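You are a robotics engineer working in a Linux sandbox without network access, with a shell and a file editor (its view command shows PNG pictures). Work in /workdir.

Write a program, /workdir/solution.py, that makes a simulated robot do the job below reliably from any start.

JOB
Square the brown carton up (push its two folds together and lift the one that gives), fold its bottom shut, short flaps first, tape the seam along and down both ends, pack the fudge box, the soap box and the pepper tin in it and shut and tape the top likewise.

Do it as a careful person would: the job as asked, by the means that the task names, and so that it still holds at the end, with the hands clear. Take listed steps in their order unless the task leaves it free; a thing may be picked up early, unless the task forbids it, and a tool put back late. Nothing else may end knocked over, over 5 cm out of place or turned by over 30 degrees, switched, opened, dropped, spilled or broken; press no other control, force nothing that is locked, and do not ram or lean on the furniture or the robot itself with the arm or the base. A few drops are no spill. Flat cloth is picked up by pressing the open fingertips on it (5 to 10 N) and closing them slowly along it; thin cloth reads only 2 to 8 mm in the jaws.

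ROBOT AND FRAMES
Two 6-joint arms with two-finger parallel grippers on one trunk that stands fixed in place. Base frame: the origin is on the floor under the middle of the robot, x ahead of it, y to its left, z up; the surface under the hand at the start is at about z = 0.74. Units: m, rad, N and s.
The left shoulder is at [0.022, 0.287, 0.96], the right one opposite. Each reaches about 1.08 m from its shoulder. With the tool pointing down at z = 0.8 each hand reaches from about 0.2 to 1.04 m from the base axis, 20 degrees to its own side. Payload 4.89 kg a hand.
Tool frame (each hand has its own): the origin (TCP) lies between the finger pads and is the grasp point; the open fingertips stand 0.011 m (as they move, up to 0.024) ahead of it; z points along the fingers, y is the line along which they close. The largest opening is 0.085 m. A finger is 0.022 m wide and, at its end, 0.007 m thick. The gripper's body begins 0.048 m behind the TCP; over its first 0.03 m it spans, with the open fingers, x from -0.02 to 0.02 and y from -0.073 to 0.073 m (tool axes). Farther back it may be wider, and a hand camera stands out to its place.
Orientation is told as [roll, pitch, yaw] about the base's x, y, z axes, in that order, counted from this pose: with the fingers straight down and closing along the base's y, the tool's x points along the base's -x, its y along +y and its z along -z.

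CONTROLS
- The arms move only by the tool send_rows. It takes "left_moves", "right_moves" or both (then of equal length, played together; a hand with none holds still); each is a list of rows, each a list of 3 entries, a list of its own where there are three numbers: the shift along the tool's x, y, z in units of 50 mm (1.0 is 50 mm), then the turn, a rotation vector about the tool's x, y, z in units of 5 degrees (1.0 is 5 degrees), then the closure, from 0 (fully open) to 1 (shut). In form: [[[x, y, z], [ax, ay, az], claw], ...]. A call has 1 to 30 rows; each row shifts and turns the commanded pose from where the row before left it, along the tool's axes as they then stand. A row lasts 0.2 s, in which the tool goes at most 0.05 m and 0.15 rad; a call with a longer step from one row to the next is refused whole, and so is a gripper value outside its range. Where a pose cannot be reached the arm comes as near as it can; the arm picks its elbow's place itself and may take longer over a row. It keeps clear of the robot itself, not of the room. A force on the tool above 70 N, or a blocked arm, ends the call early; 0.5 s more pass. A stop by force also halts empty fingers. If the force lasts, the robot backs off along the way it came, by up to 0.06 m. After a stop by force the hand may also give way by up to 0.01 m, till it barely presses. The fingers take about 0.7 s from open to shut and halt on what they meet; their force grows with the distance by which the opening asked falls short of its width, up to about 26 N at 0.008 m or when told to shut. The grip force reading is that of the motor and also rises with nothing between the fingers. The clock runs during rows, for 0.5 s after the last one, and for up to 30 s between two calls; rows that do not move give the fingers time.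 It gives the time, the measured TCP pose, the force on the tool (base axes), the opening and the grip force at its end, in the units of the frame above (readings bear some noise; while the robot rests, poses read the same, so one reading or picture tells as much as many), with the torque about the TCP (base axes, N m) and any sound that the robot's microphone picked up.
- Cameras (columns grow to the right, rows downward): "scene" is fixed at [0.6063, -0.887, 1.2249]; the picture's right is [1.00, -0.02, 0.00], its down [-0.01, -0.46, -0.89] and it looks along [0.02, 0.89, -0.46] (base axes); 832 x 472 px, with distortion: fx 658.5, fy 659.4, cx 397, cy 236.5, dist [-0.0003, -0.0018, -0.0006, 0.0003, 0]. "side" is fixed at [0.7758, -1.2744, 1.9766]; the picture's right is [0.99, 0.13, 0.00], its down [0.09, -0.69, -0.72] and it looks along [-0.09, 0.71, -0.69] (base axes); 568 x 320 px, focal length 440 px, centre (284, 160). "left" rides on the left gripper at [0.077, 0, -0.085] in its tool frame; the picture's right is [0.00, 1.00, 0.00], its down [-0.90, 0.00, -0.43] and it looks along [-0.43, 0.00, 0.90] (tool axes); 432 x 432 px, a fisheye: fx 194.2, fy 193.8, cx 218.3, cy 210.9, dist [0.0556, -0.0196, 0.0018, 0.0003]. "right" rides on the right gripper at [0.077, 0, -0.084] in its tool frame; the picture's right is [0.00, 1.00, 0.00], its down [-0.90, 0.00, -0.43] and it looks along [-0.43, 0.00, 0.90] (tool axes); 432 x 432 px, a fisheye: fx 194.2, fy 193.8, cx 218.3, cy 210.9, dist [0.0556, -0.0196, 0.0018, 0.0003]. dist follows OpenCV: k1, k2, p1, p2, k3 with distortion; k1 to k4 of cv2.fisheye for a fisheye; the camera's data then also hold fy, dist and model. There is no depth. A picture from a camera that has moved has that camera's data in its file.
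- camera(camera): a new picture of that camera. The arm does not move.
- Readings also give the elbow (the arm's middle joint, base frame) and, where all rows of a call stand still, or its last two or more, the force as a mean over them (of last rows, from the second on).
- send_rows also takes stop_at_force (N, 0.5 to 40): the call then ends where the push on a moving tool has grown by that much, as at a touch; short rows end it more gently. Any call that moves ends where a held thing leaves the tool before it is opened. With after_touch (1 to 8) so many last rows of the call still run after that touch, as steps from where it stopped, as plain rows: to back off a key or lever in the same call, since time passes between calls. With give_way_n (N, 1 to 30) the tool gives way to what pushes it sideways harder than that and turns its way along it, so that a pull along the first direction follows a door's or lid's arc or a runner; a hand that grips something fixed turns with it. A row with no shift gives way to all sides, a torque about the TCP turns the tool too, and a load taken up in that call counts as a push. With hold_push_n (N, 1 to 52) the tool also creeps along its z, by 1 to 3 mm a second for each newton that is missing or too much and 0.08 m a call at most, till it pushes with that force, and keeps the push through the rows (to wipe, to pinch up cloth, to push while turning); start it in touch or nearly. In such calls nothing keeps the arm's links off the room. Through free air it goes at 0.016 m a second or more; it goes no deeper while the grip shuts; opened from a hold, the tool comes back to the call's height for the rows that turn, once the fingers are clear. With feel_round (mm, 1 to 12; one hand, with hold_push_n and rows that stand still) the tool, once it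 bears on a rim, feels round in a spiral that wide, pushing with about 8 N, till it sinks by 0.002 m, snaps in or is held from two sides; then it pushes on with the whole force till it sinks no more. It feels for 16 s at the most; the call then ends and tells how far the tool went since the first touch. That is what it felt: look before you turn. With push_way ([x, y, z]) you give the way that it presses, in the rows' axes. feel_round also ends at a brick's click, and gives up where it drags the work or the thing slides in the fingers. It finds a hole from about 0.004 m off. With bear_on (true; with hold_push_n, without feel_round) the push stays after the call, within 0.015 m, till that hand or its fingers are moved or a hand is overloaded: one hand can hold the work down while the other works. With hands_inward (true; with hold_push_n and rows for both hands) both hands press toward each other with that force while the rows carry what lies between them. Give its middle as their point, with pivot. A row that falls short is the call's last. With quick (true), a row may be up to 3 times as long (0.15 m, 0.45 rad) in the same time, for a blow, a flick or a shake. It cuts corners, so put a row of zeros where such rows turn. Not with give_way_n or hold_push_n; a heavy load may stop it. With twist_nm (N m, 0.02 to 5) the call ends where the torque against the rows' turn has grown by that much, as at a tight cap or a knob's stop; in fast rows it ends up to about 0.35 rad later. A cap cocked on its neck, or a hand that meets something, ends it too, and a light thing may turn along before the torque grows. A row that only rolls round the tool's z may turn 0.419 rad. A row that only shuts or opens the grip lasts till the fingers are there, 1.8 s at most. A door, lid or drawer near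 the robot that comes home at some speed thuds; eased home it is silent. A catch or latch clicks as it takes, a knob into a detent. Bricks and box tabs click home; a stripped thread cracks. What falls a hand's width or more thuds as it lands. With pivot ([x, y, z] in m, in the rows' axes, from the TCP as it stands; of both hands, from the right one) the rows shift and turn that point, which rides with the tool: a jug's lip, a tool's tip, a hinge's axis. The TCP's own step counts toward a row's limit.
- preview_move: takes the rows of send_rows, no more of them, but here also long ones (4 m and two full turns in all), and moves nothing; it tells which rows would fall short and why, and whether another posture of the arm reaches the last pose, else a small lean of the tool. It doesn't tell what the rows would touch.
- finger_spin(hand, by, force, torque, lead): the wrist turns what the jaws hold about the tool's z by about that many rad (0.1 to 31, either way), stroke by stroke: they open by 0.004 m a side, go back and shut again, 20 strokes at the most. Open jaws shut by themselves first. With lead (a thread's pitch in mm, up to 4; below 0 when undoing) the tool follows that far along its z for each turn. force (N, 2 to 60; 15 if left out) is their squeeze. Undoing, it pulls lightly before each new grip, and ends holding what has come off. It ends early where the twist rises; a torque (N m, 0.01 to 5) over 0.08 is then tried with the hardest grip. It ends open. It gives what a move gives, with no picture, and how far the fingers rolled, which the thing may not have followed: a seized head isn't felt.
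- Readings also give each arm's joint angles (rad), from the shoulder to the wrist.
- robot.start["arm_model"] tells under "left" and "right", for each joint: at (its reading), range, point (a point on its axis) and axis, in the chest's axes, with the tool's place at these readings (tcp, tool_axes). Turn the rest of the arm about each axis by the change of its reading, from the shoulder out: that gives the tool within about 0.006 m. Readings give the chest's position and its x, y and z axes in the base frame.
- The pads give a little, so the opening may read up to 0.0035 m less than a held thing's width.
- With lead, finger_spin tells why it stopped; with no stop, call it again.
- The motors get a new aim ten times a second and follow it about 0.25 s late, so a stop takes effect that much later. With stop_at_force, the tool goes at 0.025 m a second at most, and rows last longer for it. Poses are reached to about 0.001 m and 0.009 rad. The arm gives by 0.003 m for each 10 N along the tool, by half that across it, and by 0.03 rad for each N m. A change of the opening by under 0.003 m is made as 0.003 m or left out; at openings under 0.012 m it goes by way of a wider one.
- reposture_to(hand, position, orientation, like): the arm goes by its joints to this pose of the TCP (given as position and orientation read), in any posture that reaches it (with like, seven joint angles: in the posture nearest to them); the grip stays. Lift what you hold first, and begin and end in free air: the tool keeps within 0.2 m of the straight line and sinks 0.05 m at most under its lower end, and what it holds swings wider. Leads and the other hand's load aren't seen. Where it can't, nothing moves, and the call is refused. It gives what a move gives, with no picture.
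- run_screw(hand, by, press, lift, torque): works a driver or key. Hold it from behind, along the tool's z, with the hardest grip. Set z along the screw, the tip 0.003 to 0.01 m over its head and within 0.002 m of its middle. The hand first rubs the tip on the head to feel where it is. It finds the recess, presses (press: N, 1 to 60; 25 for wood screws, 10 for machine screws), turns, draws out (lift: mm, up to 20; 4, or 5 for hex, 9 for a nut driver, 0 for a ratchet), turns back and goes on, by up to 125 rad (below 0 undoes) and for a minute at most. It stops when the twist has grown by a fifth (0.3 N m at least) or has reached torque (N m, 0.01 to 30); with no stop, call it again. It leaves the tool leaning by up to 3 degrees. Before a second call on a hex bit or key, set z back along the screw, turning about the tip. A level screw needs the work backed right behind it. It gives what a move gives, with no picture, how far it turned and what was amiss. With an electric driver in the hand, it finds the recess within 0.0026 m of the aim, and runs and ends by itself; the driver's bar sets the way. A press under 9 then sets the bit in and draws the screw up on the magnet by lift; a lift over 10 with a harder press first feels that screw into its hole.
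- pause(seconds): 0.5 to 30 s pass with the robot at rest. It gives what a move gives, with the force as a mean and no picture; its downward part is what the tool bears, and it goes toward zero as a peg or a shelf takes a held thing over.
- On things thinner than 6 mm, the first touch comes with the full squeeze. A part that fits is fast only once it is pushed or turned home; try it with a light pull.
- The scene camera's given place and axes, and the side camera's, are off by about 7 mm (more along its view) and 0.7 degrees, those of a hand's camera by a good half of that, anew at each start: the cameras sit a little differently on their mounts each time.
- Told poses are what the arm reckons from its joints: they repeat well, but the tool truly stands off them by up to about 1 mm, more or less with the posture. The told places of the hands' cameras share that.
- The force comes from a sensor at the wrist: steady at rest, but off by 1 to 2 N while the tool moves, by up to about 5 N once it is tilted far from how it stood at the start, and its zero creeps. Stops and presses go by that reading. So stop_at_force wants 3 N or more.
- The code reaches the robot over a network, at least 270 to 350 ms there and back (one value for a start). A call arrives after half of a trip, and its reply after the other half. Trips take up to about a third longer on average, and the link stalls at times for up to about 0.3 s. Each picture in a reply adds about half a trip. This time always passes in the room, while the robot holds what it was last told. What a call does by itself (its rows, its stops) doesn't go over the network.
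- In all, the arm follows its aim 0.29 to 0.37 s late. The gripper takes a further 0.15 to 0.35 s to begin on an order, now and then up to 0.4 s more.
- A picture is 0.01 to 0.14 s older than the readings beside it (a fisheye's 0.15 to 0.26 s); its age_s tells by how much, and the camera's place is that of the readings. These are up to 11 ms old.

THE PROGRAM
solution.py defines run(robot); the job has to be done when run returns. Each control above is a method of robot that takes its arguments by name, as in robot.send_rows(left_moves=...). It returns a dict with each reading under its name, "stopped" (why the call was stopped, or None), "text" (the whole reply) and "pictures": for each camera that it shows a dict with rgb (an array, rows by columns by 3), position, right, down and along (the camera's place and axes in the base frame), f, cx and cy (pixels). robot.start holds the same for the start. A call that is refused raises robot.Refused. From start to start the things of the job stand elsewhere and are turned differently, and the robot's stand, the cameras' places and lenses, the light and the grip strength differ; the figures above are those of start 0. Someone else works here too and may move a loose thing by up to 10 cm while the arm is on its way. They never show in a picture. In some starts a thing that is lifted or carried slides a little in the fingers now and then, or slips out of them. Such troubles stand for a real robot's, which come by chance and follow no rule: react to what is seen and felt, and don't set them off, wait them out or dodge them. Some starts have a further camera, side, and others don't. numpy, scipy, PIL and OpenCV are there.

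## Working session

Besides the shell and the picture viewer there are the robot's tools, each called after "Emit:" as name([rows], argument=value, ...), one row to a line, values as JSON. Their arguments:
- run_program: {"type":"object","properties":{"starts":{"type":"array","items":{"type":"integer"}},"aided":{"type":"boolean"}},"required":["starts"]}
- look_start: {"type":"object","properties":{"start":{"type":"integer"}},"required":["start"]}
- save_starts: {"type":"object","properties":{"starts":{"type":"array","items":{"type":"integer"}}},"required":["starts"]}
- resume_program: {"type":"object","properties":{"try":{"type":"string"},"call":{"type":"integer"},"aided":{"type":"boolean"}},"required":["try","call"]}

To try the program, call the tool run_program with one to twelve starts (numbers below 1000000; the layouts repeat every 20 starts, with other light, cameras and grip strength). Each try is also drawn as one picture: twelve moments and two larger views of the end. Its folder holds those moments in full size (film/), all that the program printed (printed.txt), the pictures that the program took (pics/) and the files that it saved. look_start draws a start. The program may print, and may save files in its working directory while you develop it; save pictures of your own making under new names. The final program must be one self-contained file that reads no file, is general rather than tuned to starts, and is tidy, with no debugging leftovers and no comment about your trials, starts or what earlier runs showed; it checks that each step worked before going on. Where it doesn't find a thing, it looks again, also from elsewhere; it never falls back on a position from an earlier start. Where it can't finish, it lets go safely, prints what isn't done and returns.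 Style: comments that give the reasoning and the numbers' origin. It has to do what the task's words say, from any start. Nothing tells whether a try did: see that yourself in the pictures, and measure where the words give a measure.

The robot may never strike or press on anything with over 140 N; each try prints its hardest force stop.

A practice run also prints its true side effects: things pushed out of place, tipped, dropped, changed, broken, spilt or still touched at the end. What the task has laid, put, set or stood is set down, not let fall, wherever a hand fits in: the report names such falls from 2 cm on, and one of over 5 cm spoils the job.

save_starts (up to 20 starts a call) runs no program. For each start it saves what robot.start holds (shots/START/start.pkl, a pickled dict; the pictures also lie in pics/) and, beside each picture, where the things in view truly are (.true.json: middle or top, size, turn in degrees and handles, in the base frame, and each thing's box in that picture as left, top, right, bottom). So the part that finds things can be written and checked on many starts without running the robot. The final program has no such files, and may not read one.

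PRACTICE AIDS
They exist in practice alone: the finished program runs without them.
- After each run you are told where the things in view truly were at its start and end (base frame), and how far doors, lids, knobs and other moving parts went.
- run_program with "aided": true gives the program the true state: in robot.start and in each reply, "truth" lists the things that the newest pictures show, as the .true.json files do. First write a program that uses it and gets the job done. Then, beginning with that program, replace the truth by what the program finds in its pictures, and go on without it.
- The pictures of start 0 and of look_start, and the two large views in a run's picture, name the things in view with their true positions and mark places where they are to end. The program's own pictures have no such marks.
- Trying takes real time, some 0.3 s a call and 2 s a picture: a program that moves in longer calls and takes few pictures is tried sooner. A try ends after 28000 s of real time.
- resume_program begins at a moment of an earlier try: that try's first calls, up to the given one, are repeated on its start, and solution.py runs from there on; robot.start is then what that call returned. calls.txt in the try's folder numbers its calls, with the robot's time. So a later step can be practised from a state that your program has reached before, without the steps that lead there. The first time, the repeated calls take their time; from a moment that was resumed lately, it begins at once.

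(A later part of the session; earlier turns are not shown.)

```bash
cd /workdir; sed -n 1,260p src/f_job.py
```

```text
# ------------------------------------------------------------------- the job

class Job:
    def __init__(self, robot):
        self.robot, self.arms = robot, Arms(robot)
        self.mounts = dict.fromkeys(HANDS, np.zeros(6))
        self.wood = self.room = self.flat = self.carton = self.gun_home = self.roller = None
        self.gun_way = []                           # the poses through which the gun was picked up
        self.gun_astray = False                     # it may have fallen, and lie anyhow
        self.state = State(OPEN, OPEN, True)
        self.feet = dict.fromkeys(GOODS, BOARD)     # the height that each of the goods stands at
        self.homes = {}                             # the place and height that each of them was first taken from
        self.slips = {}                             # for a hand that holds something: how that has slid
        self.load, self.clamped = None, False       # the goods in the left hand; the carton between both

    # ---- trying again

    def attempt(self, step, *args, hands=HANDS, tries=4):
        """Does a step. When it has not worked, the hands are freed and it begins anew, with a new look."""
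        for number in range(1, tries + 1):
            try:
                return step(*args)
            except Trouble as trouble:
                print(f'{step.__name__.replace("_", " ")}, try {number}: {trouble}')
                self.free_hands(hands)
                if number == tries:
                    raise

    def free_hands(self, hands):
        """Sets down whatever is held, and leaves the hands high over the table."""
        arms = self.arms

        def back_out():
            arms.go(step=0.008, **{hand: shifted(arms.aim[hand], -0.03 * arms.aim[hand][1][:, 2]) for hand in hands})

        def rise():
            arms.go(step=0.02, **{hand: shifted(arms.aim[hand], max(0, TABLE + 0.32 - arms.aim[hand][0][2]) * Z)
                                  for hand in hands})

        def park():
            arms.travel(**{hand: list(self.room.surveying())[-1][hand] for hand in hands})

        for part in (self.release_carton, self.put_gun_back, back_out, rise, self.put_goods_back, park):
            for _ in range(2 if self.room else 0):
                with contextlib.suppress(Trouble):
                    part()
                    break

    # ---- looking

    def look(self, hands=HANDS):
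        self.arms.rest()        # a picture is up to 0.26 s older than the pose told with it
        return [View(self.robot.camera(camera=hand)['pictures'][hand], self.mounts[hand], self.wood) for hand in hands]

    def spots(self, x, y, step=0.006):
        """Places all over a part of the table."""
        own = grid(np.arange(*x, step), np.arange(*y, step), [0])
        return np.c_[to_base(self.room.table, own)[:, :2], np.full(len(own), self.room.table[2])]

    def survey(self):
        """Finds the table, learns how the cameras sit and finds the things."""
        first = self.look()
        table, score = find_table(first)
        if score < 0.4:
            # The table lies ahead and to the right.
            self.arms.travel(left=vantage('left', np.array([0.5, 0.0, TABLE]), 0.45, 15),
                             right=vantage('right', np.array([0.6, -0.4, TABLE]), 0.45, 15))
            raise Trouble('the table is not found')
        series = [first]
        for poses in Room(table).surveying():
            self.arms.travel(**poses)
            series.append(self.look())
        for hand, views in zip(HANDS, zip(*series)):
            self.mounts[hand] = calibrate(views)
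        views = series[0] + series[-1]
        table = fit(TABLE_RIM, views, table)[0]
        self.wood = wood_tint(views, table)
        for view in sum(series, []):
            view.wood = self.wood
        room = self.room = Room(table, free_depth(views, table))

        def in_any_look(name, find, least):
            place, score = max(map(find, series), key=lambda found: found[1])[:2]
            require(score > least, f'the {name} is not found')
            return place

        places = np.vstack([self.spots((0.3, 0.7), (0.03, 0.32), 0.008) + [0, 0, yaw] for yaw in span(0.8, 0.05)])
        self.flat = in_any_look('flat carton', lambda views: find_flat(views, places), SURE_FLAT)
        spots = self.spots((0.55, 0.95), (0, 0.45))
        room.gun = in_any_look('tape gun', lambda views: find_gun(views, spots), SURE)
        spots = self.spots((0, 0.4), (0, 0.42)) * [1, 1, 0] + BOARD * Z
        for name in GOODS:
            if name == 'fudge box':
                # Its colour is that of much else, so it is sought on the board, which the soap gives away.
                room.board = find_board(series[-1][:1], room.goods['soap box'])[0]
                spots = spots[within(room.board, BOARD_HALF, spots)]
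            room.goods[name] = in_any_look(name, lambda views: find_goods(name, views[:1], spots), SURE_FLAT)
            spots = spots[norm(spots[:, :2] - room.goods[name][:2]) > 0.07]

    def home_in(self, name, place, find, hover, reach=0.12):
        """Hovers over a thing until a look from there shows it where it was thought to be.

        Where that look is unsure, the hands step back and look farther round.
        """
        def stays(found):
            return norm((found - place) * [1, 1, 0.15]) < 0.015

        wider, at_rest = 0.12, False        # a thing may have been moved by 0.1 m
        for _ in range(5):
            poses = hover(place)
            self.arms.travel(**poses)
            found, sure = find(self.look(list(poses)), place, reach)
            if stays(found) and (sure or at_rest):
                return found if sure else place
            if not sure:
                self.arms.travel(**self.room.watching(spot(place, 0, 0, 0.1), list(poses)))
                found, sure = find(self.look(list(poses)), place, wider)
                wider, at_rest = 0.3, sure and stays(found)
            place = found if sure else place
        raise Trouble(f'the {name} is not found')

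    def find_flat(self, views, near, reach):
        place, score = max(fit(FLAT, views, near), find_flat(views, around(near, reach, 3 * min(reach, 0.12))),
                              key=lambda found: found[1])
        return place, score > SURE_FLAT and norm(place[:2] - near[:2]) < 1.5 * reach

    def find_gun(self, views, near, reach):
        place, score = find_gun(views, around(moved(near, *HUB[:2]), reach, 0, 0.005))
        return np.r_[place[:2], near[2] + wrap(place[2] - near[2])], score > SURE

    def find_carton(self, views, near, reach):
        place, score = find_carton(self.state, views, near, reach)
        return place, score > SURE and norm(place[:2] - near[:2]) < 1.5 * reach

    def approach_carton(self, hover):
        # From close by too little of the carton is seen to search for it; there it is only confirmed.
        self.carton = self.home_in('carton', self.carton, self.find_carton, hover, 0.016)

    def watching(self, place, aside=50):
        return self.room.watching(spot(place, 0, 0, self.state.top - 0.08), aside=aside)

    def watch_carton(self, aside=50):
        """Both hands step back and look at the carton."""
        self.arms.travel(**self.watching(self.carton, aside))
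        return self.look()

    def expect(self, state, complaint):
        """The carton has to look more like a new state than like the one that it was in."""
        old, self.state = self.state, state
        views = self.watch_carton()
        found = {s: find_carton(s, views, self.carton, 0.12) for s in {old, state}}
        if max(score for _, score in found.values()) < SURE and {old.upper, old.lower} <= {OPEN, SHUT}:
            # It may have tumbled onto any side.
            found = {s: find_carton(s, views, self.carton, 0.3) for s in itertools.accumulate(
                range(3), lambda s, _: s.turned(), initial=old)}
        seen = max(found, key=lambda s: found[s][1])
        require(found[seen][1] > SURE, 'the carton is not found')
        self.state, self.carton = seen, found[seen][0]
        require(seen == state, complaint)

    def check_slip(self, hand, shape, grip, view, least):
        """Measures how what a hand holds has slid between its pads."""
        view = view.in_hand(self.arms.pose(hand))
        places = around(self.slips[hand], 0.045, 0.27, 0.0025, 0.045)
        far = norm((places - self.slips[hand]) * [1, 1, 0.07])
        slip, score = search(shape.in_hand(grip), [view], places, -np.minimum(4 * far, 0.07))
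        require(score > least, 'what the hand holds is not seen in it')
        self.slips[hand] = slip

    def holding(self, hand, pose):
        return allowing(pose, self.slips[hand])

    # ---- feeling

    def zeros(self):
        self.arms.rest()
        return {hand: self.arms.force(hand) for hand in HANDS}

    def press(self, hands, force, zeros):
        """Goes down in short steps till each hand bears on what is under it with a force."""
        arms = self.arms
        for _ in range(12):
            missing = {hand: force - (arms.force(hand) - zeros[hand])[2] for hand in hands}
            if max(missing.values()) < 1.5:
                return
            # An arm and the card under it give by about 0.5 mm for a newton.
            arms.go(step=0.003, **{hand: shifted(arms.aim[hand], -Z * np.clip(0.0005 * m, -0.001, 0.003))
                                   for hand, m in missing.items()})
        raise Trouble('a hand finds nothing to press on')

    def lift_off(self, hands):
        """Fingers that leave a surface open a little, or they would be told to have lost it."""
        arms = self.arms
        arms.go(step=0.008, **{hand: shifted(arms.aim[hand], 0.03 * Z) + (max(0, arms.closure[hand] - 0.08),)
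                               for hand in hands})

    # ---- squaring up

    def slide_flat(self):
        """Slides the flat carton to where there is room for a hand at either fold. Tells whether it had to."""
        arms, room, flat = self.arms, self.room, self.flat
        if min(room.squaring_margins(flat)) > 0:
            return False
        goal, margin = best(nearest_first(around(flat, 0.12, 0.5, 0.015, 0.1), flat), room.squaring_margins, 0.008)
        require(margin > -0.005, 'there is no room to square the carton up')
        if norm((goal - flat) * [1, 1, 0.2]) < 0.01:
            return False
        arms.travel(**on_flat(flat, 0.16))
        zeros = self.zeros()
        arms.go(step=0.015, **on_flat(flat, 0.022))
        self.press(HANDS, 9, zeros)
        lower = {hand: arms.aim[hand][0] - pose[0] for hand, pose in on_flat(flat, 0).items()}
        ways = [on_flat(place, 0) for place in np.linspace(flat, goal, 6)[1:]]
        arms.go(step=0.005, swing=0.03, **{hand: [shifted(way[hand], lower[hand]) for way in ways] for hand in HANDS})
        self.lift_off(HANDS)
        self.flat = goal
        arms.go(step=0.02, **on_flat(goal, 0.16))
        return True

    def sweep_fold(self, touching, x, start, end):
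        angles = np.linspace(start, end, abs(end - start) // 3 + 1)[1:]
        self.arms.play({'right': [raising(touching, x, angle) for angle in angles]})

    def bend_over(self, touching, x, start):
        """Up to the upright, the left hand keeps the carton from sliding; then it has to make way.

        The card springs back by about 45 degrees, and by less the longer it is held.
        """
        arms = self.arms
        self.sweep_fold(touching, x, start, 84)
        arms.go(step=0.005, right=raising(touching, x, 92), left=shifted(arms.aim['left'], 0.02 * Z - 0.03 * x))
        arms.shift('left', 0.2 * Z - 0.04 * x)
        arms.travel(**self.room.watching(spot(self.flat, -0.15, 0, 0.15), ['left']))
        self.sweep_fold(touching, x, 92, 135)
        arms.rest(9)
        self.sweep_fold(touching, x, 135, 96)
        arms.shift('right', 0.03 * (x + Z), step=0.005)
        arms.shift('right', 0.05 * (x + Z))

    def push_folds(self):
        """The hands push the folds together, and the right one lifts its fold, which gives."""
        arms = self.arms
        for _ in range(4):
            self.flat = self.home_in('flat carton', self.flat, self.find_flat, lambda flat: on_flat(flat, 0.16))
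            if not self.slide_flat():
                break
        flat = self.flat = self.home_in('flat carton', self.flat, self.find_flat,
                                        lambda flat: at_folds(flat, 0.012, 0.12), 0.016)
        x = axes(flat)[0]
        arms.go(step=0.025, **at_folds(flat, 0.012, 0.07))
        require(not arms.go(touch=6, step=0.005, **at_folds(flat, 0.012)), 'a hand has come down on something')
        arms.go(step=0.003, **at_folds(flat, 0.004))
        require(arms.go(touch=5, step=0.002, **at_folds(flat, -0.006)), 'the folds are not felt')
        left, right = arms.aim['left'], arms.aim['right']
        arms.shift('right', -0.026 * x, step=0.003)
        require(arms.force('left') @ x < -10, 'the carton is not between the hands')
        self.carton = moved(flat, -SHORT_WALL / 2)
        self.sweep_fold(right, x, 3, 45)
```

```bash
cd /workdir; ls runs/049_start202 runs/049_start202/film runs/049_start202/pics | head -80
```

```text
runs/049_start202:
calls.txt
film
film.png
log.txt
pics
printed.txt
seen.pkl
solution.py
state_0.pkl
state_15.pkl
state_25.pkl
state_28.pkl
state_38.pkl
state_41.pkl
state_51.pkl
state_54.pkl
state_64.pkl

runs/049_start202/film:
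00_0s.png
01_14s.png
02_38s.png
03_44s.png
04_56s.png
05_70s.png
06_84s.png
07_98s.png
08_111s.png
09_119s.png
10_133s.png
11_141s.png

runs/049_start202/pics:
000_left.json
000_left.png
000_right.json
000_right.png
000_scene.json
000_scene.png
000_side.json
000_side.png
002_left.json
002_left.png
003_right.json
003_right.png
007_left.json
007_left.png
008_right.json
008_right.png
012_left.json
012_left.png
013_right.json
013_right.png
017_left.json
017_left.png
018_right.json
018_right.png
022_left.json
022_left.png
023_right.json
023_right.png
027_left.json
027_left.png
028_right.json
028_right.png
039_left.json
039_left.png
040_right.json
040_right.png
044_left.json
044_left.png
045_right.json
045_right.png
056_left.json
056_left.png
057_right.json
057_right.png
061_left.json
061_left.png
```

View /workdir/runs/049_start202/film.png

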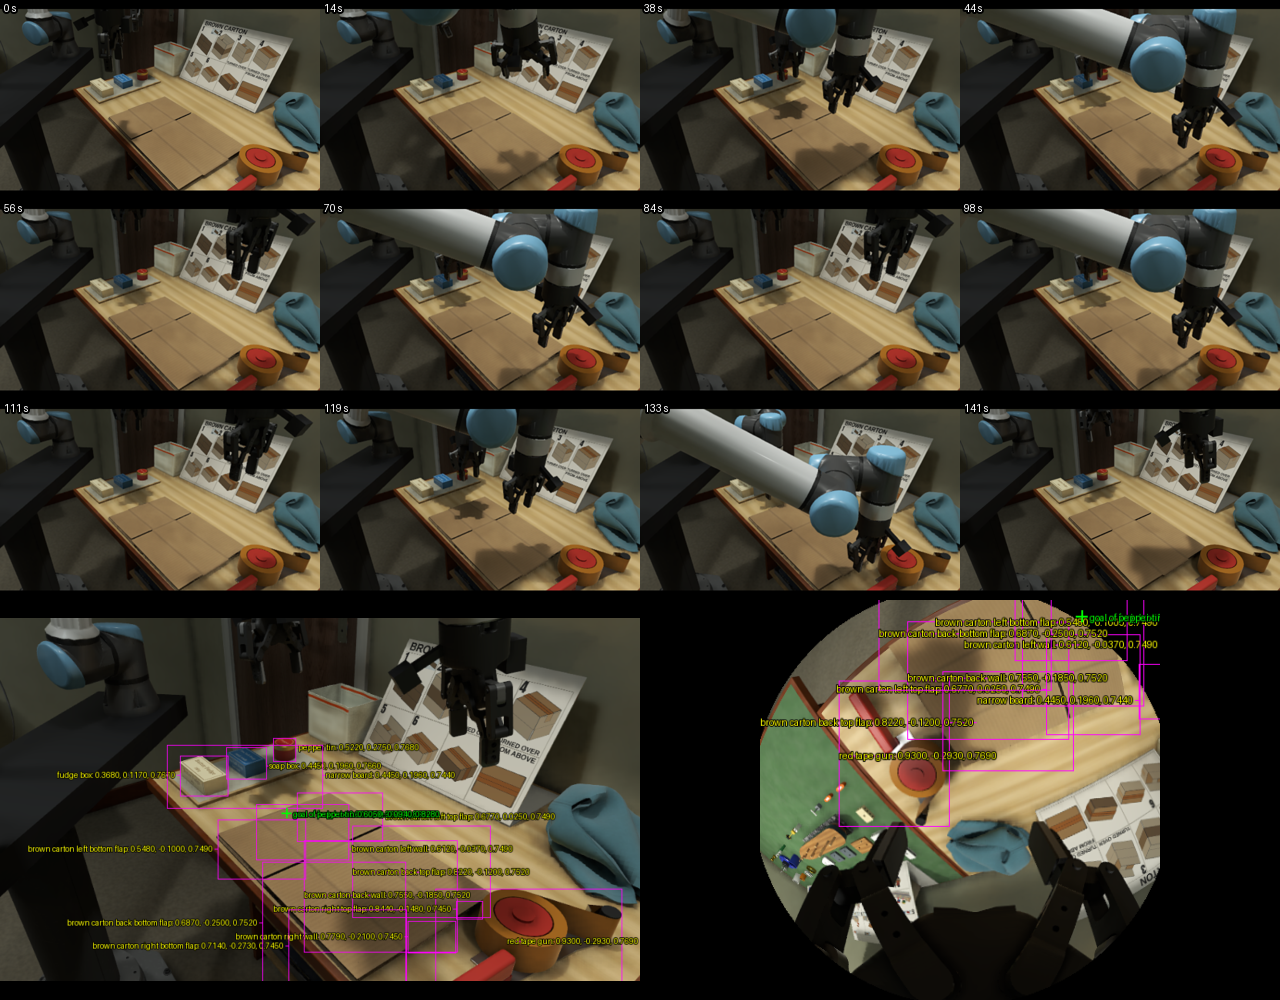

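```bash
cd /workdir; sed -n 1,330p src/e_poses.py
```

```text
# --------------------------------------------------------- the hands' poses
# Pure geometry, shared by the planning and the moves. Angles here are in degrees.

HALF_OPEN, HALF_OPEN_TIP = 0.45, 0.0212     # a closure, and how far the tips then stand ahead of the TCP
FINGER = 0.011                              # half a finger's width
HALF_FLAT, SHORT_WALL = 0.205, 0.17


def tip_pose(tip, up, camera_side, closure=HALF_OPEN):
    """The pose that has the fingertips at a point and the hand along up from there."""
    ahead = np.interp(closure, [0, HALF_OPEN, 1], [0.011, HALF_OPEN_TIP, 0.024])
    return tip + ahead * up, tool(-up, camera_side), closure


def vantage(hand, target, distance, tilt, bearing=0.0, roll=0.0):
    """The camera looks at a target from its own shoulder's side, past the fingers."""
    home = SHOULDER[hand] - target
    side = axes((0, 0, np.arctan2(home[1], home[0]) + rad(bearing)))[0]
    up = lean(side, tilt)
    rotation = turn(rad(roll) * up) @ tool(-up, side)
    return target + distance * up - rotation @ CAMERA, rotation, 0.0


def allowing(pose, slip):
    """The pose that puts a thing, slid along the tool's z and x and turned about its y, where pose would."""
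    rotation = pose[1] @ turn(-slip[2] * EY)
    return pose[0] - rotation @ [slip[1], 0, slip[0]], rotation


def on_flat(flat, height):
    """Both hands over the flat carton's walls, to slide it."""
    x = axes(flat)[0]
    return {hand: tip_pose(spot(flat, s * 0.12, 0, height), lean(s * x, 5), s * x) for hand, s in SIDE.items()}


def at_folds(flat, out, height=0.003):
    """Both hands beside the flat carton's two folds, the cameras turned away from it."""
    x = axes(flat)[0]
    return {hand: tip_pose(spot(flat, s * (HALF_FLAT + FINGER + out), 0, height), Z, s * x)
            for hand, s in SIDE.items()}


def leaning_back(touching, x):
    """The left hand leans 14 degrees about its tips' inner edge, to make room for the rising wall."""
    edge = touching[0] + FINGER * x - HALF_OPEN_TIP * Z
    q = turn(rad(14) * np.cross(x, Z))
    return edge + q @ (touching[0] - edge) + 0.003 * Z, q @ touching[1]


def raising(touching, x, angle):
    """The right hand carries its fold round the arc of the short wall.

    The creases give at 20 to 30 N, which takes 26 mm of the arms' and the card's spring;
    then little is needed. Near the upright, the hand leans over the fold and bears down on it:
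    that keeps the fold from slipping under, and the carton from sliding.
    """
    fold = np.r_[(touching[0] - FINGER * x)[:2], TABLE + 0.0125]
    hinge = fold - SHORT_WALL * x - 0.009 * Z
    squeeze = np.interp(angle, [3, 6, 15, 30, 45, 60, 75, 100, 120, 135], [26, 24, 12, 4, 2, 6, 10, 10, 6, 3]) / 1000
    over = np.interp(angle, [20, 80, 135], [0, 45, 55])
    point = (hinge + (SHORT_WALL - squeeze) * lean(x, 90 - angle)
             + np.interp(angle, [3, 45], [0, 0.0035]) * lean(x, 90 - over))
    q = turn(rad(over) * np.cross(x, Z))
    return point + q @ (touching[0] - fold), q @ touching[1]


CLAMP = 0.005       # how far the hands aim inside the walls; that makes about 19 N


def clamping(hand, place, level, pitch, out):
    """A hand on the middle of its short wall, leaning 22 degrees clear of the flaps."""
    x, y = axes(place)
    x = SIDE[hand] * x
    up = np.cos(rad(22)) * lean(y, pitch) + np.sin(rad(22)) * x
    edge = spot(place, 0, 0, level) + (HALF_LENGTH + out) * x
    return tip_pose(edge + FINGER * tool(-up, x)[:, 0], up, x, 0.2)


def carrying(hand, pitch, start, end, high, turned):
    """A hand's way from beside the carton at start to beside it at end, each a place and a level.

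    The yaw changes last: with its hand pitched far, the right wrist's last joint is near its end.
    It changes in small steps, since on a chord the hands would crush the carton.
    """
    places = np.linspace(start[0], np.r_[end[0][:2], start[0][2]], 10)
    return ([clamping(hand, *start, pitch, out) for out in (0.03, -CLAMP)]
            + [clamping(hand, place, high, pitch + turned * k / 9, -CLAMP) for k, place in enumerate(places)]
            + [clamping(hand, place, high, pitch + turned, -CLAMP) for place in np.linspace(places[-1], end[0], 7)[1:]]
            + [clamping(hand, end[0], end[1] + 0.012, pitch + turned, -CLAMP),
               clamping(hand, *end, pitch + turned, 0.03)])


def over_walls(place, top):
    x = axes(place)[0]
    return {hand: tip_pose(spot(place, s * (HALF_LENGTH + 0.04), 0, top + 0.03), Z, s * x, 0.2)
            for hand, s in SIDE.items()}


def on_flap(middle, out, hinge, angle, radius, leant):
    """Fingertips on a flap's outer face, radius from its hinge."""
    normal, up = lean(out, 90 - angle), lean(out, leant)
    across = FINGER * abs(tool(-up, out)[:, 0] @ normal)
    tip = middle + hinge[0] * out + hinge[1] * Z + radius * lean(-out, angle) + (0.002 + across) * normal
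    return tip_pose(tip, up, out)


def on_short_flaps(place, level, angle):
    """Near the middle the hands lean apart, or they would meet."""
    leant = np.interp(angle, [0, 60, 140, 152], [0, 11, 11, 8])
    return {hand: on_flap(spot(place, 0, 0, level), s * axes(place)[0], SHORT_HINGE, angle, 0.062, leant)
            for hand, s in SIDE.items()}


def on_long_flaps(place, level, angle):
    """The left hand has the far flap and the right hand the near one."""
    leant = np.interp(angle, [0, 60, 90], [0, 14, 16])
    return {hand: on_flap(spot(place, 0, 0, level), -s * axes(place)[1], LONG_HINGE, angle, 0.058, leant)
            for hand, s in SIDE.items()}


def astride(place, level, above):
    """The left hand, open, with a finger on each long flap and room for the gun on its right."""
    x = axes(place)[0]
    return tip_pose(spot(place, -0.02, 0, level + HALF_HEIGHT + above), lean(-x, 10), -x, 0.08)


def beside_tape(place, level, above, x=0.05, y=0.05):
    """The left hand on the far flap, behind the gun."""
    far = axes(place)[1]
    return tip_pose(spot(place, x, y, level + HALF_HEIGHT + above), lean(far, 12), far, 0.3)


def out_of_the_way(place, level):
    """The left hand while the gun goes by."""
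    return beside_tape(place, level, 0.05, -0.02, 0.12)


# In the gun's own axes, from the middle of its width: the grip and the roller's axle.
# Gripped at 45 degrees, it can be picked up lying and used nose down.
GUN_GRIP = np.array([-0.052, -0.017, 0.002]), tool(EX - Z, EX + Z), 1.0
# Where that grip is out of reach, another one slides the gun. A hand that leans 27 degrees across
# the handle reaches 0.1 m farther; its jaws stay 0.033 m apart, or they would tip the gun.
GUN_GRIPS = [GUN_GRIP] + [(GUN_GRIP[0] + [-0.01, 0.01 * across, 0.016 * abs(across)],
                           tool(-lean(-EX, leant) - across * EY, camera * EX), 0.63 if across else 1.0)
                          for across in (0, -0.5, 0.5) for leant, camera in ((20, 1), (0, 1), (0, -1), (-20, -1))]
GUN_BALLS = np.array([[u, -0.017, 0, 0.017] for u in np.arange(-0.14, -0.02, 0.02)]
                     + [[0.038, 0.01, 0, 0.058], [0.105, -0.028, 0, 0.025], [0.135, -0.045, 0, 0.022]])
GUN_LOW = 0.012     # how high it is carried
# The nose's angle from straight down, towards +x. The blade follows the roller and touches
# a wall at 42 degrees or less; it clears the carton's edge from 56 on.
NOSE_START, NOSE_END, NOSE_CUT = -10, 58, 38


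def on_gun(gun, above=0.0, grip=GUN_GRIP):
    frame = np.array([*axes(gun), Z]).T
    return spot(gun, 0, 0, GUN_MID + above) + frame @ grip[0], frame @ grip[1]


def level_way(gun, goal, above, grip=GUN_GRIP):
    return [on_gun(gun + part * wrap(goal - gun), above, grip) for part in np.linspace(0, 1, 6)]


def of_gun(pose, points):
    """Where points of the gun are while the hand holds it at a pose."""
    return pose[0] + (points - GUN_GRIP[0]) @ (pose[1] @ GUN_GRIP[1].T).T


def gun_balls(pose):
    return np.c_[of_gun(pose, GUN_BALLS[:, :3]), GUN_BALLS[:, 3]]


def standing_up(gun):
    """Half a turn about the hand's own axis takes the gun from its side to nose down.

    It is heavy and the next table is near, so it stays low, where a fall does no harm.
    Only the nose is kept higher, since the tape's end would stick to the table.
    """
    position, rotation = on_gun(gun)
    for angle in range(15, 181, 15):
        pose = position, rotation @ turn(-rad(angle) * Z)
        lowest = of_gun(pose, GUN_HULL)[:, 2].min() - TABLE
        yield shifted(pose, (np.interp(angle, [90, 150], [GUN_LOW, 0.045]) - lowest) * Z)


def onto_nose(gun):
    """From hub down onto its roll's rim and its roller. Let fall onto these two wheels, it would roll away."""
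    middle, (position, rotation) = spot(gun, *HANDLE[:2], GUN_MID), on_gun(gun)
    hull = to_base(gun, lying(HUB_DOWN, GUN_HULL)) - middle
    x, y = axes(gun)
    for part in np.linspace(0, 1, 7)[1:]:
        q = turn(-rad(ON_NOSE[1]) * part * y) @ turn(rad(90) * part * x)
        yield middle + q @ (position - middle) + (0.004 - GUN_MID - (hull @ q[2]).min()) * Z, q @ rotation


def tipping(gun, lie):
    """Where fingertips go to push a gun that stands on edge over onto its plate, and where it then lies.

    Pushed 0.04 m above its hub it tips rather than slides, and it falls from 29 degrees on.
    """
    hub, side = to_base(gun, lying(lie, HUB)), -np.sign(lie[0])
    points = [hub + side * out * axes(gun)[1] + above * Z for out, above in ((0.07, 0.12), (0.07, 0.04), (-0.04, 0.04))]
    return points, moved(gun, 0, -0.1 * side, -side * rad(lie[1]) / 2)


def rolling(place, level, x, z, nose):
    """The right hand, when the roller's axle is at (x, z) from the carton's middle, over the seam."""
    along, across = axes(place)
    forward = -lean(-along, nose)
    frame = np.c_[forward, np.cross(-across, forward), -across]
    return spot(place, x, 0, level + z) + frame @ (GUN_GRIP[0] - ROLLER), frame @ GUN_GRIP[1]


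def give(nose):
    """How far the roller gives way (m per N, in x and z): the arm's own 0.2 mm, and 0.034 rad per N m."""
    u, v, _ = ROLLER - GUN_GRIP[0]
    c, s = np.cos(rad(nose)), np.sin(rad(nose))
    lever = np.array([u * c - v * s, u * s + v * c])
    return 0.0002 * np.eye(2) + 0.034 * np.outer(lever, lever)


# The way of the roller's axle, as (x, z, nose) from the carton's middle. The tape starts and
# ends 65 mm below the top. The roller would catch on the ends of the flaps, so it goes round
# the two edges through the air, AIR off the card, and the tape bends round them behind it.
WALL_X, TOP_Z, LEG_Z, AIR = HALF_LENGTH + 0.012, HALF_HEIGHT + 0.012, -0.0125, 0.007
UP_THE_END = [(WALL_X, z, NOSE_START) for z in (LEG_Z, 0.005, 0.025, 0.042)]
ONTO_THE_TOP = [(x, TOP_Z, NOSE_START) for x in (0.116, 0.1, 0.08, 0.06)]
ALONG_THE_TOP = [(x, TOP_Z, nose) for x, nose in ((0.04, -10), (0.015, -10), (-0.01, -3), (-0.035, 8), (-0.06, 21),
                                                  (-0.085, 35), (-0.103, 47), (-0.116, 54))]
DOWN_THE_END = [(-WALL_X, z, NOSE_END) for z in (0.042, 0.025, 0.005, LEG_Z)]
ROUND_THE_EDGE = np.array([(WALL_X + AIR, 0.044), (WALL_X + AIR, TOP_Z - 0.003), (WALL_X - 0.003, TOP_Z + AIR),
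                           (0.116, TOP_Z + AIR)])


# The short flaps must be bent far down to stay shut, and only a strip 0.07 m wide across
# the carton's middle is out of their way. So the fudge goes on the floor there, and the soap
# and the tin on the fudge. For each: its y in the carton, the height of its foot, the side
# (+y or -y) that the camera is on and how far from its middle it is gripped. The hand is
# 0.154 m wide over its camera and has to pass between long flaps 0.166 m apart: leant by
# 15 degrees it is narrower, and it has 9 mm to either side with its TCP 0.043 m off the middle.
FLOOR, PACKING_LEAN = 0.004, 15
PACKING = {'fudge box': (0.0, FLOOR, 1, -0.043),
           'soap box': (-0.036, 0.04, 1, -0.007),
           'pepper tin': (0.043, 0.04, -1, 0.0)}
CARRY_HEIGHT = 0.22     # of their feet, 30 mm over the open flaps


def on_goods(name, place, foot, aside=0.0):
    """The left hand on one of the goods, its camera on the side of the place's +x."""
    x = axes(place)[0]
    return spot(place, PACKING[name][3], aside, foot + GOODS[name][1][2] - 0.006), tool(-lean(x, PACKING_LEAN), x)


def packed(name, place):
    y, _, side, _ = PACKING[name]
    return moved(place, 0, y, side * np.pi / 2)


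# ------------------------------------------------------------------ planning

def best(candidates, margins, enough=0.015):
    """The first candidate whose least margin is enough, else the one where it is greatest."""
    choice, top = None, -np.inf
    for candidate in candidates:
        least = np.inf
        for margin in margins(candidate):
            least = min(least, margin)
            if least <= top:
                break
        if least > top:
            choice, top = candidate, least
        if top >= enough:
            break
    return choice, top


def nearest_first(places, place):
    # A radian moves the carton's ends by about 0.2 m.
    return places[np.argsort(norm(wrap(places - place) * [1, 1, 0.2]))]


class Room:
    """What the arms must keep clear of, and the choice of places to work at."""

    def __init__(self, table, depth=0.33):
        self.table, self.depth = table, depth
        self.gun = self.board = self.carton = None
        self.goods = {}

    def for_handling(self, name, carton, state):
        """The room without a thing that is to be handled, and with the carton's walls in it."""
        room = copy.copy(self)
        room.goods = {other: place for other, place in self.goods.items() if other != name}
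        room.gun = None if name == 'tape gun' else self.gun
        room.carton = carton, [(np.minimum(a, b), np.maximum(a, b) + state.top * Z)
                               for a, b in ring(rectangle(2 * HALF_LENGTH, 2 * HALF_WIDTH, 0))]
        return room

    def gap_to_fixed(self, body):
        d = self.depth
        blocks = [([0, 0, -0.05], [0.93, 0.7, 0]),                  # the table
                  ([0.93, -0.16, -0.05], [2, 0.7, 0.04]),           # the next one, with its things
                  ([0.19, d, 0], [0.8, 0.7, 0.1]),                  # the leaflet, which leans back
                  ([0.19, d + 0.035, 0], [0.8, 0.7, 0.19]), ([0.19, d + 0.07, 0], [0.8, 0.7, 0.27]),
                  ([0, 0.44, 0], [0.3, 0.7, 0.13]),                 # the bag
                  ([0, 0.41, 0.62], [2, 0.7, 0.72]), ([-0.5, 0.69, 0], [2, 0.8, 1])]    # a shelf and the wall
        stand = [([-0.11, -0.56, -0.1], [0.17, 0.56, 0.06]), ([-0.12, -0.05, 0], [-0.02, 0.05, 0.7]),
                 ([-0.12, -0.125, 0.66], [0.02, 0.125, 0.8])]         # the robot's beam, mast and head
        return min(gap_to_blocks(body, self.table, blocks), gap_to_blocks(body, np.zeros(3), stand))

    def gap_to_loose(self, body, gun=True):
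        gaps = [1.0]
        for name, place in self.goods.items():
            half = np.array(GOODS[name][1]) / [2, 2, 1] + BOARD * Z
            gaps.append(gap_to_blocks(body, place, [(-half, half)]))
        if self.board is not None:
            gaps.append(gap_to_blocks(body, self.board, [([*-BOARD_HALF, 0], [*BOARD_HALF, BOARD])]))
        if self.carton is not None:
            gaps.append(gap_to_blocks(body, *self.carton))
        if gun and self.gun is not None:
            gaps.append(gap(body, gun_balls(on_gun(self.gun))))
        return min(gaps)

    def margin(self, poses, with_gun=False, apart_by=0.045):
        """By how much some poses, held at one time, are in reach and clear; below 0 if not."""
        margins, bodies = [], {}
        for hand, pose in poses.items():
            q = joints(hand, pose)
            if q is None:
```

```bash
cd /workdir; sed -n 330,514p src/e_poses.py; cat src/b_motion.py
```

```text
            if q is None:
                return -1.0
            bodies[hand] = balls(hand, q)
            if hand == 'right' and with_gun:
                bodies[hand] = np.vstack([bodies[hand], gun_balls(pose)[:-2]])
            # A wrist that comes within 0.16 m of its own shoulder's column is stopped.
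            margins.append(gap(bodies[hand][14:], np.array([[*SHOULDER[hand] - h * Z, 0.11] for h in (0, 0.08)])))
            # A tenth of a radian to a stretched arm or a joint's end counts as a centimetre.
            margins += [0.1 * min(q[2] - 0.25, (q - JOINT_MIN).min(), (JOINT_MAX - q).min()),
                        self.gap_to_fixed(bodies[hand]) - 0.01,
                        self.gap_to_loose(np.vstack([bodies[hand], fingers(pose)]), not with_gun) + 0.003]
        if len(bodies) == 2:
            margins.append(gap(*bodies.values()) - apart_by)
        return min(margins)

    def way_margins(self, hand, way):
        yield 1.0 if unbroken(hand, way) else -1.0
        for pose in way:
            yield self.margin({hand: pose})

    def standing_margins(self, place, half_width=HALF_WIDTH, half_length=HALF_LENGTH):
        rim = to_base(place, grid(span(half_length, half_length / 8), span(half_width, half_width / 6), [0.02]))
        yield to_own(self.table, spot(place))[1] - HALF_WIDTH - 0.02
        yield self.depth - to_own(self.table, rim)[:, 1].max()
        yield self.gap_to_loose(np.c_[rim, np.full(len(rim), 0.012)]) + 0.005

    def squaring_margins(self, flat):
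        x, touching = axes(flat)[0], at_folds(flat, 0)
        yield from self.standing_margins(flat, 0.135, HALF_FLAT)
        yield self.margin(at_folds(flat, 0.012))
        yield self.margin(at_folds(flat, 0.012, 0.12))
        yield self.margin({'left': leaning_back(touching['left'], x), 'right': raising(touching['right'], x, 86)})
        yield self.margin({'right': raising(touching['right'], x, 135)})
        tube = moved(flat, -SHORT_WALL / 2)
        yield to_own(self.table, spot(tube))[1] - HALF_WIDTH - 0.02
        yield self.margin(over_walls(tube, 2 * HALF_WIDTH))

    def work_margins(self, place, lower):
        """The margins of all that is done to the carton's upper end at a place, one at a time."""
        state = State(OPEN, lower, False)
        level = state.level
        yield to_own(self.table, to_base(place, rectangle(2 * HALF_LENGTH, 2 * HALF_WIDTH, 0)))[:, 1].min()
        yield from self.standing_margins(place)
        holding = beside_tape(place, level, 0)
        for x, z, nose in ((-0.135, 0.06, NOSE_END), (-0.137, -0.015, NOSE_END), (-0.105, 0.065, NOSE_END - 10),
                           (-0.165, -0.015, NOSE_CUT - 8)):
            yield self.margin({'left': holding, 'right': rolling(place, level, x, z, nose)}, True)
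        yield self.margin({'left': astride(place, level, 0),
                           'right': rolling(place, level, 0.07, 0.065, NOSE_START)}, True, 0.01)
        yield self.margin({'right': rolling(place, level, 0.17, 0, NOSE_START)}, True)
        for name in self.goods if lower == SHUT else ():
            for foot in (PACKING[name][1], CARRY_HEIGHT):
                yield self.margin({'left': on_goods(name, packed(name, place), foot)})
        for poses in (over_walls(place, state.top), on_short_flaps(place, level + 0.08, -25),
                      on_short_flaps(place, level, 110),
                      on_long_flaps(place, level + 0.075, -15), on_long_flaps(place, level, -15),
                      on_long_flaps(place, level, 90)):
            yield self.margin(poses, apart_by=0.02)

    def places_near(self, wish):
        spots = grid(np.arange(0.34, 0.57, 0.02), np.arange(0.11, 0.24, 0.02), rad(np.arange(-60, -9, 5)))
        places = np.c_[to_base(self.table, spots * [1, 1, 0])[:, :2], spots[:, 2]]
        return np.vstack([wish, nearest_first(places, wish)])

    def work_place(self, lower):
        """Best, the carton stands about mid-table with its length 25 degrees off the robot's ahead."""
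        wish = np.r_[spot(self.table, 0.44, 0.15)[:2], rad(-25)]
        place, margin = best(self.places_near(wish), lambda place: self.work_margins(place, lower), 0.012)
        require(margin > -0.01, 'there is no room to work on the carton')
        return place

    def carrying_plan(self, start, end, high, turned):
        """For both hands the way with the most upright pitch that has room, and the least margin."""
        pitches = sorted(range(-85, 35 - turned // 2, 5), key=lambda pitch: abs(pitch + turned / 2))
        keys = (11, -1, 0, 17, 2, 3, 4, 5, 6, 7, 9, 14) if turned else (-1, 0, 2, 17)
        ways, least = {}, 1.0
        for hand in HANDS[::-1]:
            first, last = (over_walls(place, level + 0.136)[hand] for place, level in (start, end))

            def margins(way):
                yield 1.0 if unbroken(hand, [first, way[0], way[11], way[-1], last]) else -1.0
                for k in keys:
                    yield self.margin({h: w[k] for h, w in {**ways, hand: way}.items()})

            ways[hand], margin = best((carrying(hand, pitch, start, end, high, turned) for pitch in pitches),
                                      margins, min(least, 0.015))
            least = min(least, margin)
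            if least < -0.01:
                break
        return ways, least

    def landing(self, start, wish, level, high, turned):
        """Where to set the carton down: as near to a wish as both arms' reach allows."""
        def margins(place):
            yield from self.standing_margins(place, 0.136 if level == HALF_WIDTH else HALF_WIDTH)
            yield self.margin(over_walls(place, level + 0.136))
            yield self.carrying_plan(start, (place, level), high, turned)[1]

        return best(self.places_near(wish)[:100], margins, 0.006)

    def turning_place(self, level, then, high):
        """Where the carton can be turned without moving it."""
        def margins(place):
            yield from self.standing_margins(place, 0.136)
            yield self.carrying_plan((place, level), (place, then), high, 90)[1]

        return best(self.places_near(np.r_[spot(self.table, 0.46, 0.17)[:2], rad(-50)]), margins, 0.012)[0]

    def watching(self, target, hands=HANDS, aside=50):
        """Cameras on a target from two sides, as far back as the room allows."""
        bearing = {'left': 0, 'right': aside}
        options = ({hand: vantage(hand, target, distance, tilt, bearing[hand] * part) for hand in hands}
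                   for part in (1, 0.8, 0.5) for tilt in (42, 32) for distance in (0.42, 0.38, 0.33))
        return best(options, lambda poses: [self.margin(poses)])[0]

    def surveying(self):
        """Each camera over its half of the table, at three turns and tilts of the wrist."""
        for tilt, bearing, roll in ((22, -40, -25), (22, 40, 25), (10, 0, 0)):
            options = ({hand: vantage(hand, spot(self.table, x, y), 0.35, tilt, bearing, roll)
                        for hand, x in zip(HANDS, (0.24, 0.66))} for y in (0.18, 0.14, 0.1, 0.06))
            yield best(options, lambda poses: [self.margin(poses)])[0]

    def way_to_pick(self, name, place, foot):
        """The turn of the hand, and how far aside of the middle it comes down, so that it has room."""
        def margins(way):
            for height in (foot, foot + 0.06, CARRY_HEIGHT):
                yield self.margin({'left': on_goods(name, way[0], height, way[1]) + (0,)})

        turns = span(np.pi, np.pi / 6) if name == 'pepper tin' else [0, np.pi]
        outward = unit(spot(place) - SHOULDER['left'])
        places = sorted((moved(place, yaw=yaw) for yaw in turns), key=lambda p: axes(p)[0] @ outward)
        return best(((p, aside) for aside in (0, -0.009, 0.009) for p in places), margins, 0.008)[0]

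    def way_to_move_gun(self, gun, goal):
        """A grip for the lying gun and how near to a goal it brings it, with their margin."""
        def margins(way):
            grip, end = way
            poses = [on_gun(gun, 0.1, grip), *level_way(gun, end, 0, grip), on_gun(end, 0.1, grip)]
            return self.way_margins('right', poses)

        ways = ((grip, gun + part * wrap(goal - gun)) for part in (1, 0.5, [1, 1, 0.1], 0.2) for grip in GUN_GRIPS)
        return best(ways, margins, 0.003)

    def way_to_touch(self, points):
        """Poses of the right hand with its fingertips at some points; leaning, it reaches farther."""
        home = unit((SHOULDER['right'] - points[0]) * [1, 1, 0])
        ways = ([tip_pose(point, lean(home, leant), turn(rad(camera) * Z) @ home, 0.85) for point in points]
                for leant in (0, 15, 30, 45) for camera in (180, 135, -135, 0))
        return best(ways, lambda way: self.way_margins('right', way), 0.003)

    def place_for_gun(self, gun, margins, yaws, enough):
        """The nearest place on the table's right part that has enough room."""
        spots = grid(np.arange(0.7, 0.85, 0.02), [0.14, 0.18, 0.22], rad(yaws))
        places = np.c_[to_base(self.table, spots * [1, 1, 0])[:, :2], self.table[2] + spots[:, 2]]
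        return best(np.vstack([gun, nearest_first(places, gun)]), margins, enough)[0]

    def gun_margins(self, way):
        yield min(gap_to_blocks(gun_balls(pose), *self.carton) for pose in way)
        yield from self.way_margins('right', way)

    def place_to_raise_gun(self, gun):
        """Where its nose swings clear of the carton."""
        def margins(place):
            return self.gun_margins([on_gun(place, GUN_LOW), *standing_up(place)][::2])

        return self.place_for_gun(gun, margins, range(55, 100, 10), 0.012)

    def place_to_right_gun(self, gun, lie):
        """Where a fallen gun can be turned onto its next side, and then lies well on the table."""
        def margins(place):
            if lie == HUB_DOWN:
                way = [on_gun(place, 0.1), on_gun(place), *onto_nose(place)]
                away = shifted(way[-1], -0.05 * way[-1][1][:, 2])
                q = joints('right', away)
                yield -1.0 if q is None else np.sin(q[4]) - 0.35    # a wrist whose axes line up has to whirl round
                yield 0.93 - to_own(self.table, to_base(place, lying(lie, GUN_HULL)))[:, 0].max()
                yield from self.gun_margins([shifted(away, 0.1 * Z), away, *way[::-1]])
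            else:
                points, end = tipping(place, lie)
                x, y, _ = to_own(self.table, to_base(end, HUB))        # its weight is about there
                yield min(0.88 - x, y - 0.08)
                yield gap_to_blocks(gun_balls(on_gun(end)), *self.carton)
                yield self.way_to_touch(points)[1]

        return self.place_for_gun(gun, margins, range(-180, 180, 15), 0.002)


# ---------------------------------------------------------------- kinematics
# The lengths and joint ranges are those of robot.start['arm_model'], in closed form.

UPPER_ARM, FOREARM, WRIST_ASIDE, WRIST_AHEAD, HAND = 0.425, 0.392, 0.134, 0.1, 0.2421
SHOULDER = {'left': np.array([0.06, 0.42, 0.96]), 'right': np.array([0.06, -0.42, 0.96])}
JOINT_MIN = np.array([-2.967, -1.658, 0.035, -1.152, -2.967, -3.054])
JOINT_MAX = np.array([2.967, 1.955, 2.862, 4.765, 2.967, 3.054])
CAMERA = np.array([0.077, 0, -0.085])       # in the tool frame


def links(hand, q):
    """The tool's pose, the four joints from the elbow out, and the axes of the arm's plane."""
    s = SIDE[hand]
    out, aside = axes((0, 0, s * q[0]))
    aside = s * aside

    def tilted(angle):
        return np.sin(angle) * out + np.cos(angle) * Z

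    elbow = SHOULDER[hand] + UPPER_ARM * tilted(q[1])
    wrist1 = elbow + FOREARM * tilted(q[1] + q[2])
    pitch = q[1] + q[2] - q[3]
    ahead = tilted(pitch + np.pi / 2)
    wrist2 = wrist1 + WRIST_ASIDE * aside
    wrist3 = wrist2 + WRIST_AHEAD * ahead
    z = np.sin(q[4]) * tilted(pitch + np.pi) + np.cos(q[4]) * aside
    x = -ahead * np.cos(q[5]) - s * np.cross(z, ahead) * np.sin(q[5])
    return (wrist3 + HAND * z, np.c_[x, np.cross(z, x), z]), (elbow, wrist1, wrist2, wrist3), aside


def joints(hand, pose, slack=0.0):
    """The joint angles for a pose in the arm's usual posture, or None if it is out of reach."""
    s, (x, _, z) = SIDE[hand], pose[1].T
    v = pose[0] - HAND * z - SHOULDER[hand]
    if norm(v[:2]) < WRIST_ASIDE + 0.05:
        return None
    heading = np.arctan2(v[1], v[0]) - s * np.arcsin(WRIST_ASIDE / norm(v[:2]))
    out, aside = axes((0, 0, heading))
    pitch = np.arctan2(-z @ out, -z[2])
    ahead = np.cos(pitch) * out - np.sin(pitch) * Z
    v = v - WRIST_AHEAD * ahead
    cosine = ((v @ out) ** 2 + v[2] ** 2 - UPPER_ARM ** 2 - FOREARM ** 2) / (2 * UPPER_ARM * FOREARM)
    if abs(cosine) > 1 + slack:
        return None
    q2 = np.arccos(np.clip(cosine, -1, 1))
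    q1 = np.arctan2(v @ out, v[2]) - np.arctan2(FOREARM * np.sin(q2), UPPER_ARM + FOREARM * cosine)
    q = np.array([s * heading, q1, q2, q1 + q2 - pitch, np.arccos(s * z @ aside),
                  np.arctan2(-s * np.cross(z, ahead) @ x, -ahead @ x)])
    return q if np.all((q > JOINT_MIN - slack) & (q < JOINT_MAX + slack)) else None


def unbroken(hand, poses):
    """Whether the arm can go through some poses without unwinding its last joint on the way."""
    angles = [joints(hand, pose) for pose in poses]
    return all(q is not None for q in angles) and np.abs(np.diff(angles, axis=0)).max() < np.pi


def balls(hand, q):
    """The arm, the gripper's body and its camera as rows of x, y, z and radius."""
    (p, r), (elbow, wrist1, wrist2, wrist3), aside = links(hand, q)
    rods = [(SHOULDER[hand] + 0.138 * aside, elbow + 0.138 * aside, 0.06, 6), (elbow + 0.07 * aside, elbow, 0.06, 2),
            (elbow, wrist1, 0.045, 9), (wrist1 - 0.02 * aside, wrist2, 0.047, 4), (wrist2, wrist3, 0.047, 3),
            (wrist3 - 0.02 * r[:, 2], p - 0.11 * r[:, 2], 0.045, 5), (p + r @ CAMERA, p + r @ CAMERA, 0.025, 1),
            (p + r @ [0, -0.045, -0.06], p + r @ [0, 0.045, -0.06], 0.025, 3)]
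    return np.vstack([np.c_[np.linspace(a, b, n), np.full(n, radius)] for a, b, radius, n in rods])


def fingers(pose):
    """The fingers (shut, unless the pose tells their closure) and the block opposite the camera, as balls."""
    half = 0.0425 * (1 - (pose[2] if len(pose) > 2 else 1))
    parts = np.array([[0, s * (half + out), z, radius] for s in (-1, 1) for out, z, radius
                      in ((0.002, 0.009, 0.011), (0.008, -0.015, 0.011), (0.012, -0.035, 0.018))]
                     + [[-0.038, 0, -0.1, 0.018]])
    return np.c_[pose[0] + parts[:, :3] @ pose[1].T, parts[:, 3]]


def gap(a, b):
    return (norm(a[:, None, :3] - b[None, :, :3]) - a[:, None, 3] - b[None, :, 3]).min()


def gap_to_blocks(body, place, blocks):
    """From some balls to blocks, given by two corners in a place's axes."""
    p = to_own(place, body[:, :3])[:, None]
    low, high = np.array(blocks, float).transpose(1, 0, 2)
    return (norm(np.maximum(np.maximum(low - p, p - high), 0)) - body[:, 3:]).min()


def between(a, b, share):
    return a[0] + (b[0] - a[0]) * share, a[1] @ turn(rotvec(a[1].T @ b[1]) * share)


def shifted(pose, by):
    return (pose[0] + by,) + tuple(pose[1:])


def apart(a, b, step, swing):
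    """How many rows it takes from one pose to another."""
    return max(norm(b[0] - a[0]) / step, norm(rotvec(a[1].T @ b[1])) / swing)


# -------------------------------------------------------------------- motion
# A waypoint is (position, rotation) or (position, rotation, closure).

class Arms:
    def __init__(self, robot):
        self.robot, self.reply = robot, robot.start
        self.aim = {hand: self.pose(hand) for hand in HANDS}
        self.closure = {hand: 0.0 for hand in HANDS}
        self.heard = ''

    def pose(self, hand):
        angles = self.reply[hand + '_orientation']
        return (np.array(self.reply[hand + '_position'], float),
                Rotation.from_euler('xyz', angles).as_matrix() @ np.diag([-1.0, 1, -1]))

    def force(self, hand):
        return np.array(self.reply[hand + '_ft_force'], float)

    def opening(self, hand):
        return self.reply[hand + '_opening']

    def rest(self, seconds=0.5):
        self.reply = self.robot.pause(seconds=seconds)

    def send(self, paths, touch):
        call = {'stop_at_force': touch} if touch else {}
        for hand, path in paths.items():
            rows = call[hand + '_moves'] = []
            for point in path:
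                p, r = self.aim[hand]
                self.aim[hand] = tuple(point[:2])
                self.closure[hand] = float(point[2]) if len(point) > 2 else self.closure[hand]
                rows.append([(r.T @ (point[0] - p) / 0.05).tolist(), (deg(rotvec(r.T @ point[1])) / 5).tolist(),
                             self.closure[hand]])
        try:
            self.reply = self.robot.send_rows(**call)
        except self.robot.Refused as refusal:
            raise Trouble(f'a move is refused ({refusal})')
        self.heard += ' '.join(line for line in self.reply['text'].split('\n') if 'heard' in line)
        return self.reply['stopped'] or 'out of reach' * ('out of reach' in self.reply['text'])

    def play(self, paths, touch=None):
        """Sends waypoints, one row each. With touch (N), tells whether something was touched."""
        count, done, halts = max(map(len, paths.values())), 0, 0
        while done < count:
            part, before = {hand: path[done:done + 30] for hand, path in paths.items()}, dict(self.aim)
            try:
                stopped = self.send(part, touch)
            except Trouble:
                self.aim = before
                raise
            if not stopped:
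                done += 30
                continue
            # A stop makes the measured pose the commanded one, in both arms.
            self.aim.update({hand: self.pose(hand) for hand in (HANDS if self.reply['stopped'] else paths)})
            if 'left the tool' not in stopped:
                require(touch and self.reply['stopped'] and 'limit' not in stopped, f'a move ended early ({stopped})')
                return True
            halts += 1
            holding = any(f'{hand} hand' in stopped and self.closure[hand] == 1 for hand in HANDS)
            require(halts <= 6 and not holding, 'what the hand held has left it')
            # Open fingers have merely left some card. Both arms take up their aims, and so their push, again.
            done += int(np.argmin(sum(np.array([apart(self.aim[hand], point, 0.05, 0.15) for point in path])
                                      for hand, path in part.items())))
            paths = {hand: paths.get(hand, [before[hand]] * count) for hand in HANDS}
        return False

    def go(self, step=0.04, swing=0.13, touch=None, **routes):
        """Straight lines through waypoints, both hands in time with each other."""
        routes = {hand: route if isinstance(route, list) else [route] for hand, route in routes.items()}
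        here, paths = dict(self.aim), {hand: [] for hand in routes}
        for k in range(max(map(len, routes.values()))):
            there = {hand: route[min(k, len(route) - 1)] for hand, route in routes.items()}
            n = int(max(apart(here[hand], there[hand], step, swing) for hand in routes)) + 1
            for hand in routes:
                paths[hand] += [between(here[hand], there[hand], (i + 1) / n) + tuple(there[hand][2:])
                                for i in range(n)]
            here = there
        return self.play(paths, touch)

    def shift(self, hand, by, **options):
        return self.go(**{hand: shifted(self.aim[hand], by)}, **options)

    def grip(self, hand, closure):
        self.play({hand: [self.aim[hand] + (closure,)]})

    def travel(self, step=0.04, swing=0.13, **goals):
        """Goes joint by joint, so that the last joint turns the way round that its range allows."""
        ends = {hand: (joints(hand, self.aim[hand], 0.1), joints(hand, goal)) for hand, goal in goals.items()}
        require(all(q is not None for pair in ends.values() for q in pair), 'a place is out of reach')
        n, over = 2, 2.0
        while over > 1:
            paths = {hand: [links(hand, q)[0] + tuple(goals[hand][2:]) for q in np.linspace(*pair, n + 1)]
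                     for hand, pair in ends.items()}
            over = max(apart(a, b, step, swing) for path in paths.values() for a, b in zip(path, path[1:]))
            n = max(n + 1, int(n * over))
        for path in paths.values():
            floor = min(path[0][0][2], path[-1][0][2])      # turning joints would let the hand dip
            path[:] = [shifted(pose, max(0, floor - pose[0][2]) * Z) for pose in path]
        poses = [{**self.aim, **dict(zip(paths, step))} for step in zip(*paths.values())]
        angles = ([(hand, joints(hand, pose[hand])) for hand in HANDS] for pose in poses)
        gaps = [gap(*(balls(*arm) for arm in arms)) for arms in angles if all(q is not None for _, q in arms)]
        require(min(gaps, default=1) >= min([0.015] + gaps[:1]), 'the arms would meet')
        self.play({hand: path[1:] for hand, path in paths.items()})
```

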